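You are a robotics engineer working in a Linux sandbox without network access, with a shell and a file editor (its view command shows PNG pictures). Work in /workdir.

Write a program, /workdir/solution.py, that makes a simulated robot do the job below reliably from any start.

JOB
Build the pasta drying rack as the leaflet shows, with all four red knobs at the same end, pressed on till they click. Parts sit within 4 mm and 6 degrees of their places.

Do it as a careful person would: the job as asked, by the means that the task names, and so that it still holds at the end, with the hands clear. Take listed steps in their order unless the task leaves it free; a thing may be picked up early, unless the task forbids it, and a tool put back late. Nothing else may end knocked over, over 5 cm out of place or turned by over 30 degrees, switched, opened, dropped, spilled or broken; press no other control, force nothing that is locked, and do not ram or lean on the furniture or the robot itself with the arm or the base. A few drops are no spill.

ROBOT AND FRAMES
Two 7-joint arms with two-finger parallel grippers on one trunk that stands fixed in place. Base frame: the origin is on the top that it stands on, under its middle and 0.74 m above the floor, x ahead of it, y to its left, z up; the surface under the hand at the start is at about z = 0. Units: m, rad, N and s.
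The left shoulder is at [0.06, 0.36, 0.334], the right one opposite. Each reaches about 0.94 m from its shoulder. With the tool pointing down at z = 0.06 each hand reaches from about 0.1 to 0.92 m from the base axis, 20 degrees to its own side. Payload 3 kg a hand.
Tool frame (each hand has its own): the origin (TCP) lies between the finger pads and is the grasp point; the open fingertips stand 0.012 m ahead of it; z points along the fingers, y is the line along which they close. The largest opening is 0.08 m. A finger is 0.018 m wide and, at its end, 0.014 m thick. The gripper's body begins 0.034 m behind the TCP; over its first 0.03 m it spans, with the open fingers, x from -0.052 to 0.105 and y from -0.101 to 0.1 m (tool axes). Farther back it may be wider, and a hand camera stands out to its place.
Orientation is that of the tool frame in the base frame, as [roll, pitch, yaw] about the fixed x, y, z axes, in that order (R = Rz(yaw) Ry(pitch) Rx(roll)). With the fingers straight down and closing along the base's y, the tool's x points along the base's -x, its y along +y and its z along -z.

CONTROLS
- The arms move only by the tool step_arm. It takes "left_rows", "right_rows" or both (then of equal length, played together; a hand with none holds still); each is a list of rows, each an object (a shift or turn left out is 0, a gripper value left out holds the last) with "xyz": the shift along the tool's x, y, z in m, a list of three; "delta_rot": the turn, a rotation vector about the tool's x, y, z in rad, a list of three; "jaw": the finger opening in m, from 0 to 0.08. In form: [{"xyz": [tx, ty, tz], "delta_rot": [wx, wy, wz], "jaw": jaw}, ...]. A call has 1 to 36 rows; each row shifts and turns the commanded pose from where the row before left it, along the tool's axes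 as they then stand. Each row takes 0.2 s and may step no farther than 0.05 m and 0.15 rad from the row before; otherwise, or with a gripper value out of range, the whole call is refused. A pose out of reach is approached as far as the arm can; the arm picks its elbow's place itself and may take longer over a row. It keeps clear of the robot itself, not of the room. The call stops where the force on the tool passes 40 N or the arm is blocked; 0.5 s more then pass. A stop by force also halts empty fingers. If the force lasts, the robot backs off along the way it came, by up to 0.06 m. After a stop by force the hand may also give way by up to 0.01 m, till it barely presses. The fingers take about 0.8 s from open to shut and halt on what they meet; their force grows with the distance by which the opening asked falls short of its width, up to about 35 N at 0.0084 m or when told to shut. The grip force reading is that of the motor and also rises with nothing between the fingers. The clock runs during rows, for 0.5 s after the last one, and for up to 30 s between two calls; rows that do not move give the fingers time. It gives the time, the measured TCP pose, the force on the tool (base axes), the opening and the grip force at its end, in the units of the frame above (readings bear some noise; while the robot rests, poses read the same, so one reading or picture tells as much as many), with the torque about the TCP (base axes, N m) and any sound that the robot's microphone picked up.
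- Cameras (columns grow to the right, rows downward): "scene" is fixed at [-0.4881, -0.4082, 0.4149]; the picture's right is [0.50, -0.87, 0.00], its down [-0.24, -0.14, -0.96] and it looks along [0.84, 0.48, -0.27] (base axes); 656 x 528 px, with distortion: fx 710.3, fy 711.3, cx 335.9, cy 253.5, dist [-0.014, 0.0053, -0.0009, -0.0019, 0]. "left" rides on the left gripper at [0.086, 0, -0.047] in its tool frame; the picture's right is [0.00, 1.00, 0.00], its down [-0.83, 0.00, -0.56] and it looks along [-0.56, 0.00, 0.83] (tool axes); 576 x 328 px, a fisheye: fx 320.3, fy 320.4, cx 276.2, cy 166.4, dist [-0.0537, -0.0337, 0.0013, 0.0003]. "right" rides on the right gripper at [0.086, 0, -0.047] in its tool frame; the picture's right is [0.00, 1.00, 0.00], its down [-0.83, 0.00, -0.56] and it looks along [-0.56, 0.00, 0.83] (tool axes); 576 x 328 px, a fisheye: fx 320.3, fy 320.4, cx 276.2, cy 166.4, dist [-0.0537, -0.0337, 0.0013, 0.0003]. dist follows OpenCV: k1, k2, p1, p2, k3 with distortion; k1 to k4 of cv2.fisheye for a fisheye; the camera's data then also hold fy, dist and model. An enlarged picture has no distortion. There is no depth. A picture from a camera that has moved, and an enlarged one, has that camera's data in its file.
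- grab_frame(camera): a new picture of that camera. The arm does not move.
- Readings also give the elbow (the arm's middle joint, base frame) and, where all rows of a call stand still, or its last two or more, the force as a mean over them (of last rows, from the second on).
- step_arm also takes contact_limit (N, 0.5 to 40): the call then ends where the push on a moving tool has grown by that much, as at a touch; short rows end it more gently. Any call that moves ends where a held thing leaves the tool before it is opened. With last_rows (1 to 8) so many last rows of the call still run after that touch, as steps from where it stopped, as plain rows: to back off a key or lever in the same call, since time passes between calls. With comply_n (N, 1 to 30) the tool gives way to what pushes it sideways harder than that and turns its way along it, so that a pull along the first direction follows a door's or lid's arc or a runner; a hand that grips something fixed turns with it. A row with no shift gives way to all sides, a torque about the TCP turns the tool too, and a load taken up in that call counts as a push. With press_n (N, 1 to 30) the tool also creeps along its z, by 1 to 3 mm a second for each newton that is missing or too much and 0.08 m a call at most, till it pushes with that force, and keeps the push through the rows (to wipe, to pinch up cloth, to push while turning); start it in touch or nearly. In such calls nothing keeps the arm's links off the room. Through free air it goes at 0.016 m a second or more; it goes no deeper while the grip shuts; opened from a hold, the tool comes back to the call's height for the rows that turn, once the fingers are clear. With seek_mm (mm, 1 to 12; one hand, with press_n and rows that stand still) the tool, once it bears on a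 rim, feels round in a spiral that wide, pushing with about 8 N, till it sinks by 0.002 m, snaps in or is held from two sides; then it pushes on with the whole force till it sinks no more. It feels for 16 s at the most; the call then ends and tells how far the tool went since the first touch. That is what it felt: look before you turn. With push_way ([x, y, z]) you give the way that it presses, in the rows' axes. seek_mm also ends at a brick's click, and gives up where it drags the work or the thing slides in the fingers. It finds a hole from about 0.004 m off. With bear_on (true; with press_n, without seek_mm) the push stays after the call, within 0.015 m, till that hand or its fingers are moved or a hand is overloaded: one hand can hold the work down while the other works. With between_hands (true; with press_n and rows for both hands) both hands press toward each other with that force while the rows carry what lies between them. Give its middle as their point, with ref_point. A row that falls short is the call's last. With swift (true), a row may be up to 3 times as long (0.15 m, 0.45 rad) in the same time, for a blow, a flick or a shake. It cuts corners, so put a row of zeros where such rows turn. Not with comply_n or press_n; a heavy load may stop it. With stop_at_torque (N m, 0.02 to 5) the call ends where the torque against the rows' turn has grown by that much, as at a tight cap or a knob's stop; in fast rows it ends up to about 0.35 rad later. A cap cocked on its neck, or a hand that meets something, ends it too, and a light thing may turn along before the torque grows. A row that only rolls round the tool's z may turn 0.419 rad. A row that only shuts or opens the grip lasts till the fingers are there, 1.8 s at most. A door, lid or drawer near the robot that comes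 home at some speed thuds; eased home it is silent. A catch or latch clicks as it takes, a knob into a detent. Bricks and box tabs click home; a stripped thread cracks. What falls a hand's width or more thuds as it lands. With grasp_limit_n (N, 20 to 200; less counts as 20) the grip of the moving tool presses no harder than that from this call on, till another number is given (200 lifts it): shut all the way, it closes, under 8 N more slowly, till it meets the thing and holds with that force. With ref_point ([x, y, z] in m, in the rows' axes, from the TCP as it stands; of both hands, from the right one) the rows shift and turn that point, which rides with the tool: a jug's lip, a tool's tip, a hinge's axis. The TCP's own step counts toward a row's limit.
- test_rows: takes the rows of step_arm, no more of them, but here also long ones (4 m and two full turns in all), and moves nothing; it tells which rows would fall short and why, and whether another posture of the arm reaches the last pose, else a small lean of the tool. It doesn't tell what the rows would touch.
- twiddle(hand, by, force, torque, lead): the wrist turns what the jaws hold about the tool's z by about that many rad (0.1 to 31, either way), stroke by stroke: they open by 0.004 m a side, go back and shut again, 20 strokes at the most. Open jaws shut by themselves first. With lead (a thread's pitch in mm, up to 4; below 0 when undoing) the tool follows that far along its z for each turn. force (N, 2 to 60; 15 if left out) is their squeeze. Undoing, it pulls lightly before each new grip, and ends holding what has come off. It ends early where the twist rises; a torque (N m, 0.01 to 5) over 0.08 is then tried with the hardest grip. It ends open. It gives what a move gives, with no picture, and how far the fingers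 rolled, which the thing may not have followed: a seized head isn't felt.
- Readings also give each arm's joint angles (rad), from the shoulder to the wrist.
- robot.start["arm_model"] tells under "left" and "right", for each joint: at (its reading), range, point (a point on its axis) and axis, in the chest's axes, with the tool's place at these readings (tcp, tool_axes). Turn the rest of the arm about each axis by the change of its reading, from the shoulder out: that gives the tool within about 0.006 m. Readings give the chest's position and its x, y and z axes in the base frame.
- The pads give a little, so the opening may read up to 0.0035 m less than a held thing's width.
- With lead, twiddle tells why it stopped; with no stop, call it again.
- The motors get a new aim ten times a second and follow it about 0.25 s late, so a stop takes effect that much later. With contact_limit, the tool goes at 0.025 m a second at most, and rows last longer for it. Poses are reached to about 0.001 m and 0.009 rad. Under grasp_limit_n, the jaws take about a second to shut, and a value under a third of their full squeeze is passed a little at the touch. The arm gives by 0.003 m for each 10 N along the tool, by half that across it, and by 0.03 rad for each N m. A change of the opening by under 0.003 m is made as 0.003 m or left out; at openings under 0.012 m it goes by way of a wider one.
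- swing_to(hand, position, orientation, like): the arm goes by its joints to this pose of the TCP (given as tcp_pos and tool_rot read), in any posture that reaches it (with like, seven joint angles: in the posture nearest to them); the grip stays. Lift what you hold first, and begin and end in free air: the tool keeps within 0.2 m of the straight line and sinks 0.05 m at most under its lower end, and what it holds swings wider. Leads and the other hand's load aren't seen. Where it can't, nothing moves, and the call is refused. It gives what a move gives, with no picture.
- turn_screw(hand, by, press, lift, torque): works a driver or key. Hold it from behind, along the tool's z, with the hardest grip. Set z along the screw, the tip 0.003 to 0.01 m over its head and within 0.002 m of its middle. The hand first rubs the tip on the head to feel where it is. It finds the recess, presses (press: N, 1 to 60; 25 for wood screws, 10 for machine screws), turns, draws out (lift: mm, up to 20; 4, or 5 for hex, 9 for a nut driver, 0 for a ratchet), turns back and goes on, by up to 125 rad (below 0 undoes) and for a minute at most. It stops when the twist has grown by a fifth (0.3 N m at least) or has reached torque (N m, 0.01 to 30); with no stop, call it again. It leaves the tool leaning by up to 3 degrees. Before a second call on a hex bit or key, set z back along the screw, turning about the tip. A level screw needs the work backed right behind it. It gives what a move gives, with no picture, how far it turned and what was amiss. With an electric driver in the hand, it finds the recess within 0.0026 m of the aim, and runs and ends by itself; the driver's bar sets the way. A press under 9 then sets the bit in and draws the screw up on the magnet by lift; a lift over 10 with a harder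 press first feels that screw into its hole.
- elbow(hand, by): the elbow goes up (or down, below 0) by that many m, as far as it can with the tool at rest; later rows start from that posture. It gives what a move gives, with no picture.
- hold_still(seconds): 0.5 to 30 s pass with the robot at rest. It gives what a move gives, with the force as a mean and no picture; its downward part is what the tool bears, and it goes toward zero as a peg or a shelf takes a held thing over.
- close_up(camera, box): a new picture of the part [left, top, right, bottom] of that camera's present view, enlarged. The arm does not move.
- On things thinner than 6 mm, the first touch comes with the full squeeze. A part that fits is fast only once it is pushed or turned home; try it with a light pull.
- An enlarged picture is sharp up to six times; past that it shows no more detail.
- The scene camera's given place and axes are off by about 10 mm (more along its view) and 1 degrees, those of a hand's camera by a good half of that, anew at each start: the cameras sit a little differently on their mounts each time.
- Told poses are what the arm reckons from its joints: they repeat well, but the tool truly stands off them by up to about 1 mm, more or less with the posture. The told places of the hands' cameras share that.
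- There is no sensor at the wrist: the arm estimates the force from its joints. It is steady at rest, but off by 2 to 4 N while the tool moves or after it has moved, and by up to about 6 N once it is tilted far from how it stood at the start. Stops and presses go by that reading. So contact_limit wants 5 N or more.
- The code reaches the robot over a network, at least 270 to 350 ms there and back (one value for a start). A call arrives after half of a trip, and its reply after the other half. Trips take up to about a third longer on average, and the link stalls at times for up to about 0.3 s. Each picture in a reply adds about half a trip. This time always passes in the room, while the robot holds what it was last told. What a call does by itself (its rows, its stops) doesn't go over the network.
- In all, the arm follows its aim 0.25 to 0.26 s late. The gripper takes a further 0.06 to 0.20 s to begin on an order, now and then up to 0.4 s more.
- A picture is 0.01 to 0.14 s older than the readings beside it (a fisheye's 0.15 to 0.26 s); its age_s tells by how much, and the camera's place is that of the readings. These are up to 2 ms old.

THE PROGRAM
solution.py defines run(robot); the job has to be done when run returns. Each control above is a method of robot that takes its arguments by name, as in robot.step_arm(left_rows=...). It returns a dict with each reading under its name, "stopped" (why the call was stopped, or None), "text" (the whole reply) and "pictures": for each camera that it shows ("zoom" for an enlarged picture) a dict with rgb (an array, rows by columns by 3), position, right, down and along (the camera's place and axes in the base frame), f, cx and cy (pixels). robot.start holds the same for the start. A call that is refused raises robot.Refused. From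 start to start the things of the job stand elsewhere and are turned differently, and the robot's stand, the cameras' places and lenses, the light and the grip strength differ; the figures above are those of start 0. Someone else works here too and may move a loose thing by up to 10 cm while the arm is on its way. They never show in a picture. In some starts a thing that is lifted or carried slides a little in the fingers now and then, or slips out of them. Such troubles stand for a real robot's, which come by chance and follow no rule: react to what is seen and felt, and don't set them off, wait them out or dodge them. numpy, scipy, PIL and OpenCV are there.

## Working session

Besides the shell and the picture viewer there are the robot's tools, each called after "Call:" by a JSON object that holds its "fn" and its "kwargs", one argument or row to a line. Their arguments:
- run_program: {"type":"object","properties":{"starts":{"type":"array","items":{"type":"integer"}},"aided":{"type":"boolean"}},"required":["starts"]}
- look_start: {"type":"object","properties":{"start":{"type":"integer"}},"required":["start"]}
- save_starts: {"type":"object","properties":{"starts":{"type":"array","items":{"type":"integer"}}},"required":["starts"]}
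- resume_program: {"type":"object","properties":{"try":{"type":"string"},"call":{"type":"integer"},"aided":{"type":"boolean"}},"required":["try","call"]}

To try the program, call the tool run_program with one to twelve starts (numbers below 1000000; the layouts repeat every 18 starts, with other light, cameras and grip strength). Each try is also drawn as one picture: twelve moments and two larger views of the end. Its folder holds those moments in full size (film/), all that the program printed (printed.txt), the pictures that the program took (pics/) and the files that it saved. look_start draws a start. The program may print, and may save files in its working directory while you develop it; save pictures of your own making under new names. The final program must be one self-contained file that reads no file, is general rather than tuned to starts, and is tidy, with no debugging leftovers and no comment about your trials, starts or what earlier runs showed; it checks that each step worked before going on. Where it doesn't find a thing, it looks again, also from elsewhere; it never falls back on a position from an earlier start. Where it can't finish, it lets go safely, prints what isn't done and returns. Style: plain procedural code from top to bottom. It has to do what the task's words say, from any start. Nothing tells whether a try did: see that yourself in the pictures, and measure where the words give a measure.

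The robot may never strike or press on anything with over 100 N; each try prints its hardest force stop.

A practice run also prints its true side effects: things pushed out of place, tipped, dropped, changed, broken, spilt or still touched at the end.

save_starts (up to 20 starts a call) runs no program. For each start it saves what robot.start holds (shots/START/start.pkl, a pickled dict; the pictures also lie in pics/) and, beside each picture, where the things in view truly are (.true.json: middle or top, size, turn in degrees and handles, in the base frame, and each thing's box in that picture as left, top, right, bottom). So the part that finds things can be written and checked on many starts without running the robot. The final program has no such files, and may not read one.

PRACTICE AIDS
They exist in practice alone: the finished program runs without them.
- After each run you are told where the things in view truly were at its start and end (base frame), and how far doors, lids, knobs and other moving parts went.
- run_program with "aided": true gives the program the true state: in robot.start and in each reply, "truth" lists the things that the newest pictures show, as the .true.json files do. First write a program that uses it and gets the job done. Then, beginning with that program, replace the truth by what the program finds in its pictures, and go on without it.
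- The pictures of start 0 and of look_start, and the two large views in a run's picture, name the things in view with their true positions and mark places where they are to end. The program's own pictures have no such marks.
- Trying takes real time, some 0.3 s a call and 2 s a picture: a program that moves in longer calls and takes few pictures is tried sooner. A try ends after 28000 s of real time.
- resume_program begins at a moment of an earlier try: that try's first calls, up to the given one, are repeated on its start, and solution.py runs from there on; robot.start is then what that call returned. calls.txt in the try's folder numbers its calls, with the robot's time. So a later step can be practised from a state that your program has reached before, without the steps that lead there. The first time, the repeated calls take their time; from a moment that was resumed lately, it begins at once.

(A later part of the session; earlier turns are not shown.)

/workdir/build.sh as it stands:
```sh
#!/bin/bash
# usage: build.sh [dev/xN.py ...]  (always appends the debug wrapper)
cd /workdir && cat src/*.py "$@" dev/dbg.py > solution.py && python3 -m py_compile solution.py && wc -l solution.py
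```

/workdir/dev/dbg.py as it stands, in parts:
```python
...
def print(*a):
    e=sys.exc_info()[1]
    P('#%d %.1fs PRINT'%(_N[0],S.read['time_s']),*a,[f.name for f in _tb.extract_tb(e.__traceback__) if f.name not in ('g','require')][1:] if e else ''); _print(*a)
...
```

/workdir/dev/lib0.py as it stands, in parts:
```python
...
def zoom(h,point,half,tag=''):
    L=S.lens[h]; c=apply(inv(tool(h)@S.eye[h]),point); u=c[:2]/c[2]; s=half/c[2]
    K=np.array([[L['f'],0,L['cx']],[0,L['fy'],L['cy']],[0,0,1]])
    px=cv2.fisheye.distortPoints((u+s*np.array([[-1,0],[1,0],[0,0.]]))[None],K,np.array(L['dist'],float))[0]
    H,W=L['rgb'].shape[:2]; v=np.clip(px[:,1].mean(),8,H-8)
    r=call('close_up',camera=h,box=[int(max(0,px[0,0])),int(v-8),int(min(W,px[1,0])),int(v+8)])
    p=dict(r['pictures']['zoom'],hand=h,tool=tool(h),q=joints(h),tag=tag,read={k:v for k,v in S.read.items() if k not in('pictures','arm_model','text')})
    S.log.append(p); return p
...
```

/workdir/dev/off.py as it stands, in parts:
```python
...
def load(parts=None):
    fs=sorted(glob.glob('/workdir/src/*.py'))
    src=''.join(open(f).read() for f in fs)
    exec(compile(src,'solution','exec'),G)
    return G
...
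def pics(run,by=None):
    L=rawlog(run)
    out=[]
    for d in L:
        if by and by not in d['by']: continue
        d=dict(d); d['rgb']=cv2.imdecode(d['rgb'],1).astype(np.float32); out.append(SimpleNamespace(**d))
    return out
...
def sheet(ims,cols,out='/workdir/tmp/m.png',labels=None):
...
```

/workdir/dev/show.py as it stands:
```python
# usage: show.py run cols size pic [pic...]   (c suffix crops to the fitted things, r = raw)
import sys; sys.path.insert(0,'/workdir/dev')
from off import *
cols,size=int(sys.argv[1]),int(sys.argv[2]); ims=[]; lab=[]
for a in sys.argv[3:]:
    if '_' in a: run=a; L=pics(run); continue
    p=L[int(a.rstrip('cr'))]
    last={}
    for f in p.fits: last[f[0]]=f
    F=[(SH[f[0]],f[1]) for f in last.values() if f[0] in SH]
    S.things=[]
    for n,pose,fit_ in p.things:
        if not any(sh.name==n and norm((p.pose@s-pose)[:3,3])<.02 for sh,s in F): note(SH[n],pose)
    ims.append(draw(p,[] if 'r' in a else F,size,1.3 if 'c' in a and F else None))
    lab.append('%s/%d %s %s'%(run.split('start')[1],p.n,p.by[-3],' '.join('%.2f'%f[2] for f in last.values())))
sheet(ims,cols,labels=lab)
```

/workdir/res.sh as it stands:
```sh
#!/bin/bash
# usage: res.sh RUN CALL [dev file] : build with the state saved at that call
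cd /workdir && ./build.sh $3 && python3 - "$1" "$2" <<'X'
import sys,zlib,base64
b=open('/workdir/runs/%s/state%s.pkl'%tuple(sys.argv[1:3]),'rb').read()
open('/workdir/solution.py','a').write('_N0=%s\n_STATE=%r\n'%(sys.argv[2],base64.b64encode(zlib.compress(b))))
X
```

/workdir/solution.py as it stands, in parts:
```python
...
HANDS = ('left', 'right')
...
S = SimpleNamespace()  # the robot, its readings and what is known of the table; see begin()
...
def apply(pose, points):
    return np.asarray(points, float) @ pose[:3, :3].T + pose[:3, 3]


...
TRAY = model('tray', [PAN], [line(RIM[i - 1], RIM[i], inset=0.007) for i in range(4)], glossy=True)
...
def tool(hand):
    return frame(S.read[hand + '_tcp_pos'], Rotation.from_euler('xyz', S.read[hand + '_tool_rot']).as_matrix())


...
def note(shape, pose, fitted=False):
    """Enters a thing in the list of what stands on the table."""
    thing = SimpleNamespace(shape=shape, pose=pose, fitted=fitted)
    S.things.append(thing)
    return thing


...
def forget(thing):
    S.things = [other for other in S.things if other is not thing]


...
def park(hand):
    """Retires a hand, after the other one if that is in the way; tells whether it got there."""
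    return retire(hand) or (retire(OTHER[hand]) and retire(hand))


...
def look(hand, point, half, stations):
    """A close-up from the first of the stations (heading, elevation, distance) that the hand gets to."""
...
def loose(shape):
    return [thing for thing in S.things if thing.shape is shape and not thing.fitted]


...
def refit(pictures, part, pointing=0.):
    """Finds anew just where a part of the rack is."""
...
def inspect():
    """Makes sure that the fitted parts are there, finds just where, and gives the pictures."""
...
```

View /workdir/runs/046_start194/film.png

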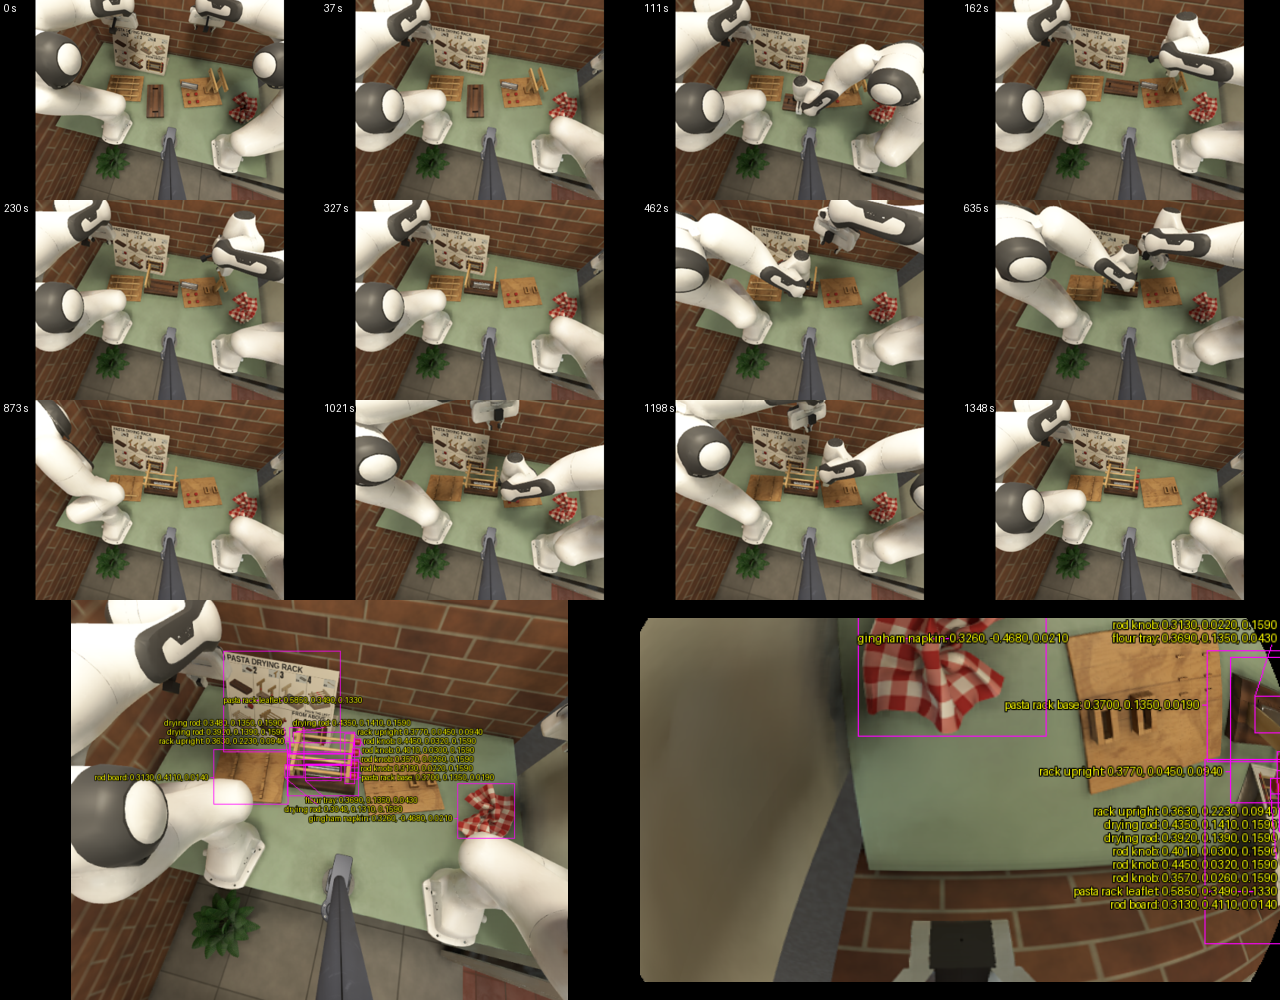

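```bash
cd /workdir && ls runs/046_start194/pics | grep png | tr '\n' ' ' | cut -c1-900; echo; grep -c close_up runs/046_start194/calls.txt; grep -n "close_up\|grab" runs/046_start194/calls.txt | awk '{print NR":"$1}' | sed -n 30,50p | tr '\n' ' '; cat runs/046_start194/pics/$(ls runs/046_start194/pics | grep json | sed -n 40p)
```

```text
000_left.png 000_right.png 000_scene.png 007_zoom.png 008_zoom.png 010_zoom.png 013_zoom.png 015_zoom.png 018_zoom.png 019_zoom.png 021_zoom.png 023_zoom.png 026_zoom.png 030_zoom.png 032_zoom.png 036_zoom.png 038_zoom.png 041_zoom.png 044_zoom.png 047_zoom.png 051_zoom.png 064_zoom.png 067_zoom.png 069_zoom.png 074_zoom.png 077_zoom.png 079_zoom.png 083_zoom.png 086_zoom.png 090_zoom.png 098_zoom.png 100_zoom.png 109_zoom.png 113_zoom.png 115_zoom.png 119_zoom.png 127_zoom.png 129_zoom.png 138_zoom.png 142_zoom.png 144_zoom.png 148_zoom.png 163_zoom.png 167_zoom.png 170_zoom.png 174_zoom.png 177_zoom.png 179_zoom.png 183_zoom.png 191_zoom.png 194_zoom.png 201_zoom.png 203_zoom.png 216_zoom.png 219_zoom.png 225_zoom.png 230_zoom.png 234_zoom.png 241_zoom.png 250_zoom.png 253_zoom.png 263_zoom.png 265_zoom.png 268_zoom.png 277_zoom.png 279_zoom.png 286_zoom.png 288_zoom.png 301_zoom.png 3

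131
30:87:87 31:90:90 32:92:92 33:95:95 34:101:101 35:103:103 36:111:111 37:115:115 38:117:117 39:120:120 40:134:134 41:137:137 42:140:140 43:143:143 44:146:146 45:148:148 46:151:151 47:159:159 48:161:161 49:168:168 50:170:170 {"position": [0.4294, -0.0628, 0.2874], "right": [-0.3244, 0.946, -0.001], "down": [0.9162, 0.3143, 0.2487], "along": [0.2356, 0.0797, -0.9686], "f": 681.1, "cx": 294.9, "cy": 460.5, "age_s": 0.204}
```

```bash
cd /workdir && cat > dev/raw.py <<'X'
# python3 dev/raw.py COLS SIZE RUN n... : sheet of the n-th close-ups of a run without log
import sys,glob,cv2,numpy as np
sys.path.insert(0,'/workdir/dev')
from off import sheet
cols,size,run=int(sys.argv[1]),int(sys.argv[2]),sys.argv[3]
fs=sorted(glob.glob('/workdir/runs/%s/pics/*zoom.png'%run),key=lambda f:int(f.split('/')[-1].split('_')[0]))
ns=[int(a) for a in sys.argv[4:]]
sheet([cv2.resize(cv2.imread(fs[n-1]),(size,size),interpolation=cv2.INTER_AREA) for n in ns],cols,labels=ns)
X
python3 dev/raw.py 2 576 046_start194 40 41
```

```text
(no output)
```

View /workdir/tmp/m.png

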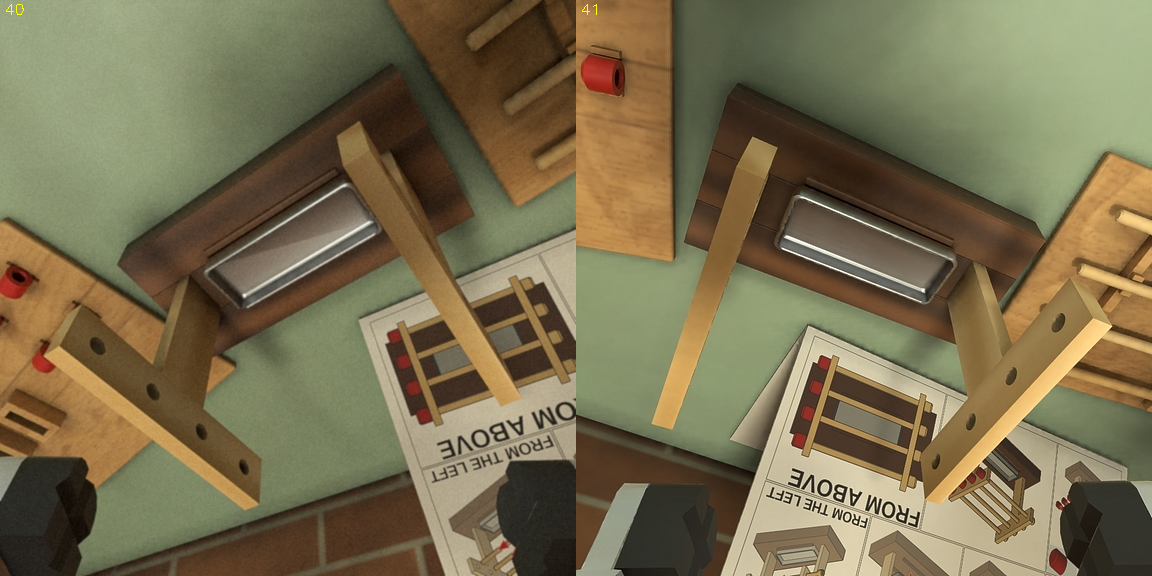

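```bash
cd /workdir && python3 - <<'X'
import glob,json,cv2,numpy as np,sys
sys.path.insert(0,'dev')
from off import sheet
def series(run,k):
    fs=sorted(glob.glob('runs/%s/pics/*zoom.png'%run),key=lambda f:int(f.split('/')[-1].split('_')[0]))
    js=[json.load(open(f[:-4]+'.json')) for f in fs]
    p=np.array(js[k]['position'])
    return [(n+1,f) for n,(f,j) in enumerate(zip(fs,js)) if np.linalg.norm(np.array(j['position'])-p)<.006]
s=series('046_start194',40); print([n for n,_ in s], cv2.imread(s[0][1]).shape)
s2=series('046_start191',-1); print([n for n,_ in s2])
ims=[cv2.resize(cv2.imread(f)[150:340,180:410],None,fx=2.6,fy=2.6,interpolation=cv2.INTER_CUBIC) for _,f in (s[0],s[1],s[-1],s2[-1])]
sheet(ims,2,labels=[s[0][0],s[1][0],s[-1][0],'191'])
X
```

```text
[41, 43, 58, 73, 88, 103, 110, 117, 124, 131] (576, 576, 3)
[41, 43, 58, 73, 88, 103, 110, 117, 124, 134, 137]
```

View /workdir/tmp/m.png

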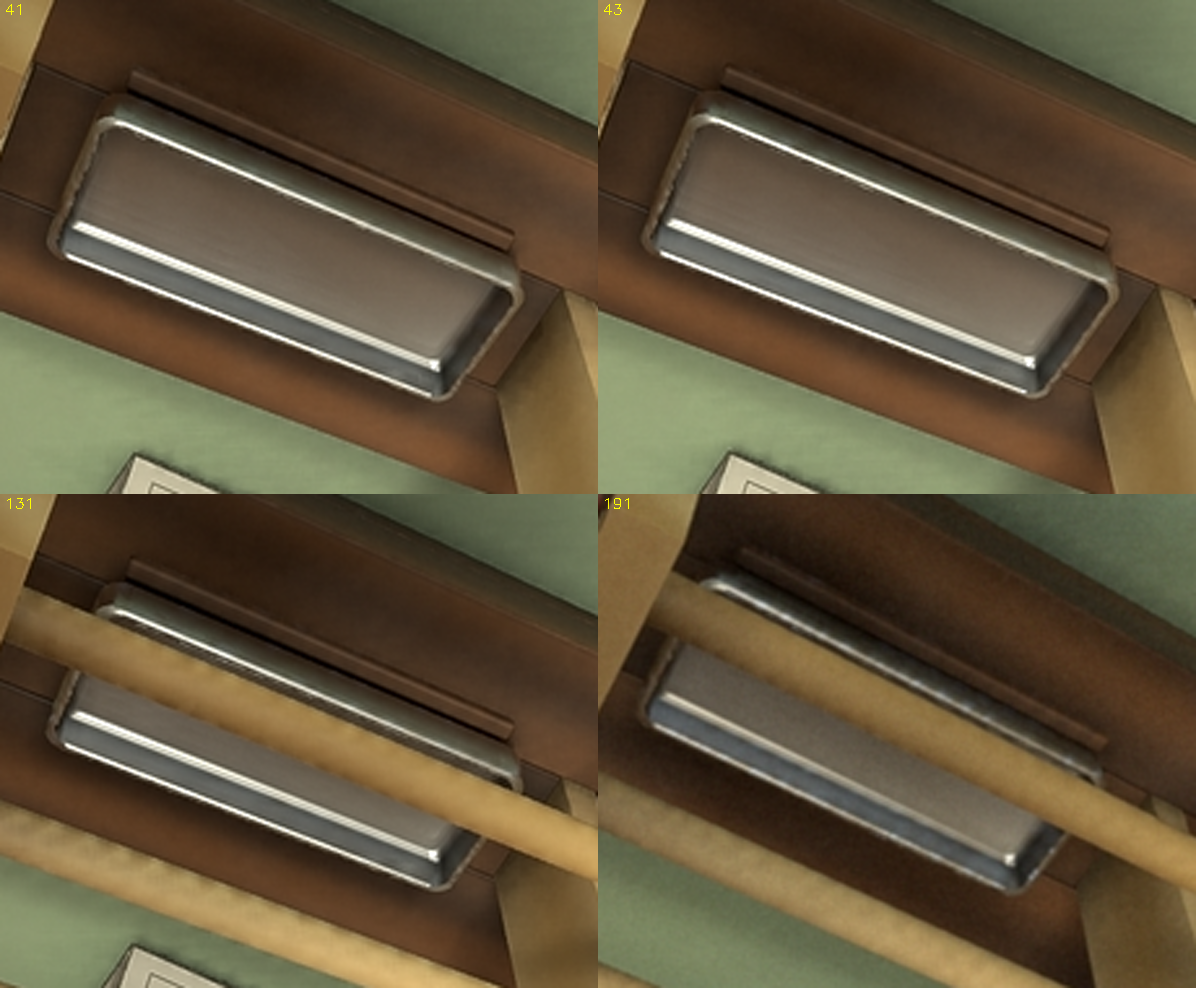

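```bash
cd /workdir && ls runs/046_start190/pics | grep -c zoom.png; python3 dev/raw.py 6 210 046_start190 $(seq 128 157)
```

```text
457
```

View /workdir/tmp/m.png

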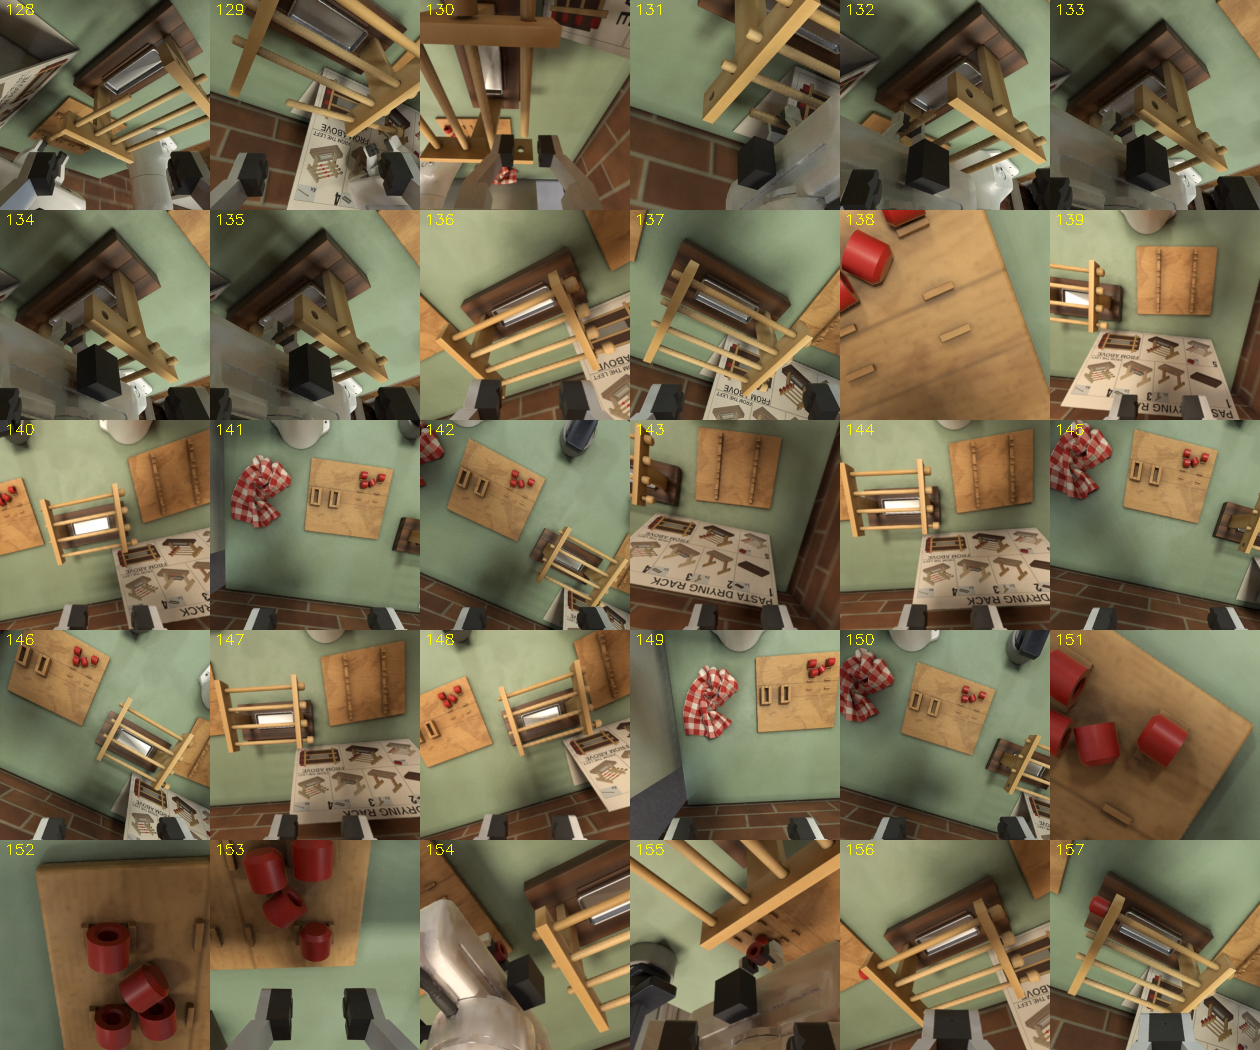

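```bash
cd /workdir && cp solution.py data/solution_046.py && ./build.sh && echo "_LAST=10" >> solution.py; cat dev/dbg.py; sed -n 60,120p dev/off.py
```

```text
1830 solution.py


# ======== DEBUG
import warnings; warnings.simplefilter("ignore")
import sys, pickle as _pk, time as _tm, functools as _ft, traceback as _tb
np.set_printoptions(precision=1,suppress=True,linewidth=200)
_LOG=[]; _OUT=[]
def P(*a): _OUT.append(' '.join(str(x) for x in a))
def _fmt(v):
    if isinstance(v,np.ndarray) and v.shape==(4,4): return 'T%s%s'%(np.round(v[:3,3]*1e3,1).tolist(),np.round(Rotation.from_matrix(v[:3,:3]).as_euler('xyz',degrees=True),1).tolist())
    if isinstance(v,np.ndarray): return str(np.round(v*1e3,1).tolist()) if v.size<8 else 'arr'
    if isinstance(v,SimpleNamespace): return getattr(v,'name',None) or ('pic%d'%v.n if hasattr(v,'n') else (v.shape.name+_fmt(v.pose) if hasattr(v,'shape') else 'ns'))
    if isinstance(v,(list,tuple)): return '['+','.join(_fmt(x) for x in v[:6])+']'
    if isinstance(v,float): return '%.4g'%v
    return str(v)[:40]
_snap=snap
def snap(hand,point,half):
    p=_snap(hand,point,half); p.n=len(_LOG)
    _LOG.append(dict(vars(p),rgb=cv2.imencode('.png',p.rgb.astype(np.uint8))[1],things=[(t.shape.name,t.pose,t.fitted) for t in S.things],truth=S.read.get('truth'),fits=[],by=[f.name for f in _tb.extract_stack()[:-1] if f.name!='g'][-4:],eye=S.eye[hand],table=dict(S.table),call=_N[0],point=point,half=half))
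    return p
_locate=locate
def locate(pictures,shape,guess,*a,**k):
    r=_locate(pictures,shape,guess,*a,**k)
    st=[f.name for f in _tb.extract_stack()]
    if 'detect' not in st and sys._getframe(1).f_code.co_name not in ('best_fit','find_rack'):
        for p in pictures: _LOG[p.n]['fits'].append((shape.name,inv(p.pose)@r[0],r[1],guess,a))
        if 'inspect' in st:
            if True: _Q.append('%s%s%.2f'%(shape.name[0],_fmt((r[0] if shape is BASE else inv(S.base.pose)@r[0])[:3,3]),r[1]))
        elif len(a)<2 or a[1][0]<.007: P('     locate',shape.name,[p.n for p in pictures],_fmt(r[0]),'d',gap(frame(),inv(guess)@r[0])*1e3,'q %.2f'%r[1])
    return r
_best_fit=best_fit
def best_fit(pictures,shape,trials,*a,**k):
    r=_best_fit(pictures,shape,trials,*a,**k)
    if sys._getframe(1).f_code.co_name!='refit':
        for p in pictures: _LOG[p.n]['fits'].append((shape.name,inv(p.pose)@r[0],r[1],trials[0],a))
        P('     best',shape.name,[p.n for p in pictures],_fmt(r[0]),'d',gap(frame(),inv(trials[0])@r[0])*1e3,'q %.2f'%r[1])
    return r
_Q=[]; _inspect=inspect
def inspect():
    try: return _inspect()
    finally: P('   inspect',len(_LOG)-1,*_Q); _Q.clear()
_steer=steer
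def steer(hand,places):
    r=_steer(hand,places); d=inv(places[-1])@held_pose(hand)
    if len(places)>1: P('     steer',r,_fmt(d[:3,3]),_fmt(apply(d,TIP)-TIP) if hand=='left' else '',force(hand))
    return r
_call=call; _N=[0]; _FLIM=[9]
def call(control,**k):
    _N[0]+=1
    try: r=_call(control,**k)
    except Exception as e: P('     REFUSED',control,e); raise
    x=[l for l in r['text'].split('\n') if not l.startswith(('time_s','left_','right_','chest','taken','every row','head pan','stops so far','hardest press')) and 'joints allow' not in l and 'times; it has' not in l]
    x=[l.replace(' (the readings are from after the stop)','').replace('; the commanded pose is now the measured one','') for l in x]
    hs=[h for h in HANDS if h+'_rows' in k or k.get('hand')==h]
    if x or any(norm(force(h))>_FLIM[0] for h in hs): P('     #%d %.1fs'%(_N[0],S.read['time_s']),control,str(x)[:260] if x else '',*['%s F%s M%s p%s w%.1f'%(h[0],force(h),np.round(S.read[h+'_moment'],2).tolist(),_fmt(tool(h)[:3,3]),1e3*opening(h)) for h in hs])
    return r
def _trace(name,always):
    f=globals().get(name)
    if f is None: return
    def g(*a,**k):
        if always==2: P('#%d %.1fs > %s'%(_N[0],S.read['time_s'],name),_fmt(a))
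        r=f(*a,**k)
        if always or r is None or r is False or r is np.False_: P('  #%d %.1fs %s'%(_N[0],S.read['time_s'],name),_fmt(a[:1]+a[1:][-1:]) if always<1 else '','->',_fmt(r))
        return r
    globals()[name]=g
for _n in 'move travel look swing'.split(): _trace(_n,0)
for _n in 'stands_true'.split(): _trace(_n,1)
for _n in 'set_base fit_upright fit_tray fit_rod fit_knob examine survey pick lay_fingers put_down true_up find_rack find_threaded'.split(): _trace(_n,2)
def _checkpoint():
    d={k:v for k,v in vars(S).items() if k not in ('robot','read')}
    class Pk(_pk.Pickler):
        def persistent_id(self,o): return o.name if isinstance(o,SimpleNamespace) and hasattr(o,'edges') and o.name.upper() in globals() else None
    Pk(open('state%d.pkl'%_N[0],'wb')).dump(d); P('CHECKPOINT',_N[0])
def _resume():
    if '_STATE' not in globals(): return False
    import io,base64,zlib
    class Un(_pk.Unpickler):
        def persistent_load(self,n): return globals()[n.upper()]
    vars(S).update(Un(io.BytesIO(zlib.decompress(base64.b64decode(_STATE)))).load()); _N[0]=_N0
    return True
_begin=begin
def begin(robot):
    if '_STATE' in globals(): S.robot,S.read=robot,dict(robot.start); _resume()
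    else: _begin(robot)
_attempt=attempt; _K=[0]
def attempt(step,*a):
    _K[0]+=1
    if _K[0]<getattr(S,'step',0): return
    if _K[0]>globals().get('_LAST',99): raise SystemError('last')
    S.step=_K[0]; _checkpoint(); _attempt(step,*a)
_print=print
def print(*a):
    e=sys.exc_info()[1]
    P('#%d %.1fs PRINT'%(_N[0],S.read['time_s']),*a,[f.name for f in _tb.extract_tb(e.__traceback__) if f.name not in ('g','require')][1:] if e else ''); _print(*a)
_run=run
def run(robot):
    t=_tm.time(); c=_tm.process_time()
    try: _run(robot)
    except Setback as e: P('SETBACK',e,[f.name for f in _tb.extract_tb(e.__traceback__) if f.name!='g'][2:])
    except Exception: P(_tb.format_exc()[-900:])
    finally:
        P('real %.0f cpu %.0f pics %d'%(_tm.time()-t,_tm.process_time()-c,len(_LOG)))
        _pk.dump(_LOG,open('log.pkl','wb')); open('trace.txt','w').write('\n'.join(_OUT)+'\n')
    class Un(pickle.Unpickler):
        def persistent_load(self,n): return G[n.upper()]
    fake(int(run.split('start')[1])%18); vars(S).update(Un(open('/workdir/runs/%s/state%d.pkl'%(run,n),'rb')).load())
    for h in HANDS: put(h,S.aim[h])
def why(hand,pose,jaw,load=None,apart=()):
    q=posture(hand,pose) if pose.ndim==2 else pose
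    if q is None: return 'no posture'
    import inspect
    out={}
    def prof(fr,ev,arg):
        if ev=='return' and fr.f_code.co_name=='clearance':
            for k,v in fr.f_locals.items():
                if k.startswith('to_') and v.min()<.02: out[k]=(round(float(v.min())*1e3,1),[int(i) for i in np.unravel_index(v.argmin(),v.shape)],v.shape)
    sys.setprofile(prof); clearance(hand,q,surroundings(hand,apart),jaw,load); sys.setprofile(None)
    return out
```

Call:
{"fn": "run_program", "kwargs": {
  "starts": [190,194],
  "aided": true
}}

```text
start 190: the program ran to its end; ended at 1362 s after 610 calls; force stops 0; side effects: none; picture: runs/047_start190/film.png
truly, at the start (base frame, m): pasta rack base middle [0.136, 0.159, 0.019], turned 180.0 degrees; flour tray middle [0.354, -0.048, 0.018], turned -121.0 degrees; rack upright middle [0.271, -0.214, 0.094], turned -89.0 degrees; rack upright middle [0.272, -0.279, 0.094], turned -89.0 degrees; drying rod middle [0.194, 0.472, 0.027], turned -175.0 degrees; drying rod middle [0.244, 0.477, 0.027], turned -175.0 degrees; drying rod middle [0.295, 0.481, 0.027], turned -175.0 degrees; drying rod middle [0.344, 0.485, 0.027], turned 5.0 degrees; rod knob middle [0.183, -0.071, 0.021], turned 1.0 degrees; rod knob middle [0.184, -0.131, 0.021], turned 1.0 degrees; rod knob middle [0.243, -0.07, 0.021], turned 1.0 degrees; rod knob middle [0.244, -0.13, 0.021], turned 1.0 degrees; pasta rack leaflet middle [0.553, 0.433, 0.133], turned -90.0 degrees; rod board middle [0.269, 0.479, 0.014], turned -85.0 degrees; upright board middle [0.27, -0.169, 0.015], turned -89.0 degrees
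truly, at the end (base frame, m): pasta rack base middle [0.359, 0.176, 0.019], turned -90.0 degrees; flour tray middle [0.358, 0.176, 0.04], turned -90.0 degrees; rack upright middle [0.359, 0.264, 0.094], turned 90.0 degrees; rack upright middle [0.359, 0.086, 0.094], turned 90.0 degrees; drying rod middle [0.425, 0.179, 0.159], turned -180.0 degrees; drying rod middle [0.381, 0.176, 0.159], turned -180.0 degrees; drying rod middle [0.337, 0.184, 0.159], turned -180.0 degrees; drying rod middle [0.292, 0.179, 0.159], turned 180.0 degrees; rod knob middle [0.183, -0.071, 0.021], turned 1.0 degrees; rod knob middle [0.184, -0.131, 0.021], turned 1.0 degrees; rod knob middle [0.293, 0.07, 0.159], turned 0.0 degrees; rod knob middle [0.244, -0.13, 0.021], turned 1.0 degrees; rod board middle [0.269, 0.479, 0.014], turned -85.0 degrees; upright board middle [0.27, -0.169, 0.015], turned -89.0 degrees; pasta rack leaflet middle [0.553, 0.433, 0.133], turned -90.0 degrees
Setback: the rod slipped out of the fingers.
Setback: the knob does not go over the rod.

start 194: the program ran to its end; ended at 1165 s after 552 calls; force stops 0; side effects: none; picture: runs/047_start194/film.png
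truly, at the start (base frame, m): pasta rack base middle [0.256, 0.154, 0.019], turned 14.0 degrees; flour tray middle [0.43, -0.068, 0.018], turned -90.0 degrees; rack upright middle [0.422, -0.2, 0.094], turned -72.0 degrees; rack upright middle [0.442, -0.262, 0.094], turned -72.0 degrees; drying rod middle [0.239, 0.398, 0.027], turned -170.0 degrees; drying rod middle [0.289, 0.406, 0.027], turned -170.0 degrees; drying rod middle [0.339, 0.415, 0.027], turned -170.0 degrees; drying rod middle [0.387, 0.423, 0.027], turned 10.0 degrees; rod knob middle [0.297, -0.088, 0.021], turned 18.0 degrees; rod knob middle [0.315, -0.145, 0.021], turned 18.0 degrees; rod knob middle [0.354, -0.07, 0.021], turned 18.0 degrees; rod knob middle [0.372, -0.127, 0.021], turned 18.0 degrees; pasta rack leaflet middle [0.585, 0.349, 0.133], turned -91.0 degrees; rod board middle [0.313, 0.411, 0.014], turned -80.0 degrees; upright board middle [0.408, -0.157, 0.015], turned -72.0 degrees
truly, at the end (base frame, m): pasta rack base middle [0.37, 0.135, 0.019], turned 95.0 degrees; flour tray middle [0.37, 0.135, 0.04], turned -85.0 degrees; rack upright middle [0.362, 0.222, 0.094], turned 95.0 degrees; rack upright middle [0.378, 0.046, 0.094], turned 95.0 degrees; drying rod middle [0.436, 0.141, 0.159], turned -175.0 degrees; drying rod middle [0.391, 0.142, 0.159], turned -175.0 degrees; drying rod middle [0.347, 0.138, 0.159], turned -175.0 degrees; drying rod middle [0.303, 0.13, 0.159], turned -175.0 degrees; rod knob middle [0.297, -0.088, 0.021], turned 18.0 degrees; rod knob middle [0.315, -0.145, 0.021], turned 18.0 degrees; rod knob middle [0.313, 0.021, 0.159], turned 6.0 degrees; rod knob middle [0.372, -0.127, 0.021], turned 18.0 degrees; rod board middle [0.314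, 0.411, 0.014], turned -80.0 degrees; upright board middle [0.408, -0.157, 0.015], turned -72.0 degrees; pasta rack leaflet middle [0.585, 0.349, 0.133], turned -91.0 degrees
Setback: the upright missed its slot.
```

```bash
cd /workdir && ./t 047_start194 "> fit_upright" 48 230; ls runs/047_start194/*.pkl | tr '\n' ' ' | sed 's/runs.047_start194.//g'
```

```text
== 047_start194
#63 144.3s > fit_upright [-0.09]
 best upright [24,25] T[422.1,-200.0,160.1][-0.0,-0.3,107.7] d [0.1 0. -0.2 -0.2 -5.5 0.3] q 0.96
 locate upright [24,25] T[422.1,-200.0,160.1][-0.0,-0.3,107.7] d [-0. 0. 0. 0. -0.2 -0. ] q 0.96
#68 160.4s > pick [right,uprightT[422.1,-200.0,160.1][-0.0,-0.3,107.7],[T[0.0,0.0,-9.0][-180.0,0.0,-90.0],0.012,0.034
 locate upright [26] T[422.3,-200.0,160.1][-0.0,-0.3,107.7] d [-0.1 -0.2 0. -0.2 -0. -0.3] q 0.88
 best upright [26] T[422.3,-200.0,160.1][-0.0,-0.3,107.7] d [0. -0. 0. 0. 0. 0.] q 0.97
 locate base [27,28] T[369.7,133.8,31.9][-0.0,-0.1,-84.9] d [-0.3 0.2 -0.1 -0.1 -0.2 0.1] q 0.83
 best upright [27,28] T[361.3,222.9,212.9][-0.3,-0.0,-84.8] d [0.8 0.5 0.5 -4.3 -1.9 -0.5] q 0.97
 #83 201.4s step_arm ["stopped in row 4 (right hand): ] r F[-1.1 -0.4 -0.2] M[0.07,-0.02,0.04] p[361
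 #83 201.4s move [right,T[361.1,225.1,165.8][180.0,0.1,-175.2]] -> False
 steer False [-1.4,0.3,4.9] [-1.1 -0.4 -0.2]
#83 201.4s PRINT Setback: the upright missed its slot. ['fit_upright']
#85 204.5s > find_rack []
 inspect 32 b[368.9,134.3,32.2]0.69
#101 244.1s > fit_upright [-0.09]
 locate base [33,34] T[370.1,133.6,32.0][-0.0,-0.1,-85.0] d [-0.4 0. -0. -0.1 -0.2 -0.2] q 0.82
 best upright [33,34] T[361.3,222.8,212.4][0.2,-0.1,-84.8] d [0.3 0.2 0.3 0.5 0. -0.6] q 0.95
 steer True [-0.1,0.4,-0.0] [0.5 0.3 -1.2]
 locate upright [35] T[362.4,221.1,159.9][-0.3,1.4,-86.1] d [-0.1 0. 0. 0.3 1.4 3.6] q 0.77
#114 265.5s > fit_upright [0.09]
 best upright [36,37] T[441.7,-262.2,159.8][-0.1,-0.4,107.8] d [0.3 -0.2 -0.5 -1.2 -6.3 0.1] q 0.97
 locate upright [36,37] T[441.6,-262.2,160.0][-0.1,-0.3,107.8] d [0. 0. 0.2 0.1 0.7 0. ] q 0.97
#119 283.1s > pick [right,uprightT[441.6,-262.2,160.0][-0.1,-0.3,107.8],[T[0.0,0.0,-9.0][-180.0,0.0,-90.0],0.012,0.034
 locate upright [38] T[442.5,-262.0,160.0][-0.1,-0.3,107.7] d [-0.1 -0.8 0. -0.1 0. -1.7] q 0.90
 best upright [38] T[441.9,-262.2,159.9][-0.1,-0.3,107.7] d [0. 0.6 -0. -0.1 -0.1 -0.1] q 0.90
 locate base [39,40] T[368.8,131.9,32.1][-0.0,0.0,-84.9] d [-0.4 0.1 0.1 -0. 0.1 0.2] q 0.78
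 best upright [39,40] T[378.1,41.3,212.7][-0.1,-0.2,-85.0] d [2. -0.2 0.5 -1.8 -4.1 2.9] q 0.95
 steer True [0.2,-0.3,0.2] [-0.7 1.7 0.4]
 locate upright [41] T[376.0,42.8,160.1][-0.4,-0.1,-85.0] d [0. -0. 0. -1. -0.9 -0.7] q 0.95
#138 327.3s > fit_tray []
 best tray [42,43] T[430.3,-68.4,9.4][0.1,-0.4,89.6] d [0.2 0.1 0.1 1.3 -6.3 -0.3] q 0.85
 locate tray [42,43] T[430.3,-68.3,9.1][0.1,-0.5,89.5] d [0.1 0. -0.3 0.6 -1.6 -0.4] q 0.91
#144 339.4s > pick [right,trayT[430.3,-68.3,9.1][0.1,-0.5,89.5],[T[26.5,0.0,18.0][180.0,0.0,180.0],0.05,0.068,[0.0,0.0
 locate tray [44] T[430.2,-68.3,9.5][0.1,-0.5,89.7] d [0. 0. 0.4 0. -0.1 3.3] q 0.77
 best tray [44] T[429.3,-68.1,9.3][0.1,-0.5,89.5] d [0.2 0.9 -0.2 -0. -0.3 -3.8] q 0.96
 #155 366.6s step_arm ["stopped in row 7 (right hand): ] r F[1.1 -0.1 0.2] M[0.06,0.09,-0.12] p[366.
 #155 366.6s move [right,T[366.5,158.0,51.4][180.0,0.0,-84.9]] -> False
 inspect 46 b[368.9,134.7,31.8]0.92 u[-90.5,0.6]0.86 u[89.4,0.4]0.87
 locate tray [45,46] T[368.5,131.5,32.4][0.6,-0.0,-84.7] d [0.1 -0.1 0.2 4. 0.4 1.6] q 0.92
 inspect 48 b[369.0,134.6,32.0]0.89 u[-90.4,0.6]0.85 u[90.0,0.2]0.92
 locate tray [47,48] T[368.8,134.7,32.7][0.6,-0.0,-84.9] d [-0. -0. 0.1 3.9 0.2 0.5] q 0.96
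#180 425.9s > fit_rod [-0.066]
 inspect 50 b[368.8,134.8,32.0]0.90 u[-90.4,0.6]0.88 u[90.0,0.3]0.92
 best rod [51,52] T[371.2,515.9,27.7][-0.0,0.1,-80.2] d [0.4 -0.1 0.8 -0.1 1.5 -0.3] q 0.73
 locate rod [51,52] T[371.1,515.8,27.6][-0.0,0.1,-80.2] d [0. -0. -0.1 -0.1 0.4 -0.1] q 0.73
#194 460.6s > pick [left,rodT[371.1,515.8,27.6][0.0,0.1,-80.2],[T[56.5,-0.0,-1.9][-180.0,15.0,-180.0],0.01,0.019,[0.0,
 locate rod [53] T[371.7,516.7,27.6][-0.0,0.1,-80.2] d [-0.8 0.7 0. -0. 0.1 -1. ] q 0.87
log.pkl state0.pkl state114.pkl state138.pkl state180.pkl state257.pkl state32.pkl state338.pkl state419.pkl state504.pkl state63.pkl 
```

```bash
cd /workdir && cat > dev/xt.py <<'X'

def fit_tray():
    for h in HANDS: S.aim[h]=S.haven[h]=tool(h)
    for t in loose(TRAY): forget(t)
    tray = note(TRAY, S.base.pose)
    refit(inspect(), tray)
    refit(inspect(), tray)
    middle=apply(S.base.pose,(0,0,.01))
    park('left')
    for st in ((0,90,.3),(0,110,.3),(0,120,.32),(0,40,.3),(90,75,.3)):
        with suppress(Setback): look('right',middle,.1,[st,(st[0],st[1],st[2]+.08)])
X
./res.sh 047_start194 138 dev/xt.py && echo "_LAST=5" >> solution.py
```

```text
1841 solution.py
```

Call:
{"fn": "resume_program", "kwargs": {
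  "try": "046_start194",
  "call": 130,
  "aided": true
}}

```text
start 194: the program ran to its end; ended at 363 s after 22 calls; force stops 0; side effects: none; picture: runs/048_start194/film.png
truly, at the start (base frame, m): pasta rack base middle [0.256, 0.154, 0.019], turned 14.0 degrees; flour tray middle [0.43, -0.068, 0.018], turned -90.0 degrees; rack upright middle [0.422, -0.2, 0.094], turned -72.0 degrees; rack upright middle [0.442, -0.262, 0.094], turned -72.0 degrees; drying rod middle [0.239, 0.398, 0.027], turned -170.0 degrees; drying rod middle [0.289, 0.406, 0.027], turned -170.0 degrees; drying rod middle [0.339, 0.415, 0.027], turned -170.0 degrees; drying rod middle [0.387, 0.423, 0.027], turned 10.0 degrees; rod knob middle [0.297, -0.088, 0.021], turned 18.0 degrees; rod knob middle [0.315, -0.145, 0.021], turned 18.0 degrees; rod knob middle [0.354, -0.07, 0.021], turned 18.0 degrees; rod knob middle [0.372, -0.127, 0.021], turned 18.0 degrees; pasta rack leaflet middle [0.585, 0.349, 0.133], turned -91.0 degrees; rod board middle [0.313, 0.411, 0.014], turned -80.0 degrees; upright board middle [0.408, -0.157, 0.015], turned -72.0 degrees
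truly, at the end (base frame, m): pasta rack base middle [0.37, 0.135, 0.019], turned 95.0 degrees; flour tray middle [0.369, 0.136, 0.043], turned -85.0 degrees; rack upright middle [0.363, 0.224, 0.094], turned 95.0 degrees; rack upright middle [0.378, 0.045, 0.094], turned 95.0 degrees; drying rod middle [0.239, 0.398, 0.027], turned -170.0 degrees; drying rod middle [0.289, 0.406, 0.027], turned -170.0 degrees; drying rod middle [0.339, 0.415, 0.027], turned -170.0 degrees; drying rod middle [0.387, 0.423, 0.027], turned 10.0 degrees; rod knob middle [0.297, -0.088, 0.021], turned 18.0 degrees; rod knob middle [0.315, -0.145, 0.021], turned 18.0 degrees; rod knob middle [0.354, -0.07, 0.021], turned 18.0 degrees; rod knob middle [0.372, -0.127, 0.021], turned 18.0 degrees; pasta rack leaflet middle [0.585, 0.349, 0.133], turned -91.0 degrees; rod board middle [0.313, 0.411, 0.014], turned -80.0 degrees; upright board middle [0.408, -0.157, 0.015], turned -72.0 degrees
```

```bash
cd /workdir && ./t 048_start194 "> fit_tray" 48 230; python3 dev/show.py 3 420 048_start194 2 3 4 5 6 7; python3 -c "
import sys; sys.path.insert(0,'dev')
from off import *
p=pics('048_start194'); print(len(p)); print([t for t in p[3].truth if 'tray' in t['name'] or 'base' in t['name']])"
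```

```text
== 048_start194
#138 316.5s > fit_tray []
 inspect 1 b[369.4,134.3,31.9]0.91 u[-90.3,0.6]0.84 u[89.5,0.5]0.86
 locate tray [0,1] T[368.7,135.1,32.4][0.2,0.1,-85.1] d [0.4 -0.1 0.3 2. -1.2 0.3] q 0.72
 inspect 3 b[369.5,134.3,32.1]0.93 u[-90.3,0.7]0.84 u[89.6,0.6]0.89
 locate tray [2,3] T[369.3,133.6,32.0][0.1,-0.3,-85.3] d [-0.3 0. -0. -0. -1.7 -0.7] q 0.74
Traceback (most recent call last):
 File "solution.py",line 1836,in run
 try: _run(robot)
 ~~~~^^^^^^^
 File "solution.py",line 1722,in run
 attempt(*steps[0][1:])
 ~~~~~~~^^^^^^^^^^^^^^^
 File "solution.py",line 1827,in attempt
 if _K[0]>globals().get('_LAST',99): raise SystemError('last')
 ^^^^^^^^^^^^^^^^^^^^^^^^^
SystemError: last
real 44 cpu 8 pics 7
7
[{'name': 'pasta rack base', 'centre': [0.37, 0.135, 0.019], 'size': [0.25, 0.12, 0.037], 'yaw': 95.0, 'tilt': 0, 'foot_top_z': [0.0, 0.037]}, {'name': 'flour tray', 'centre': [0.369, 0.136, 0.043], 'size': [0.13, 0.05, 0.016], 'yaw': -85.0, 'tilt': 6, 'foot_top_z': [0.032, 0.053]}]Traceback (most recent call last):
  File "/workdir/dev/show.py", line 7, in <module>
    p=L[int(a.rstrip('cr'))]
      ~^^^^^^^^^^^^^^^^^^^^^
IndexError: list index out of range
```

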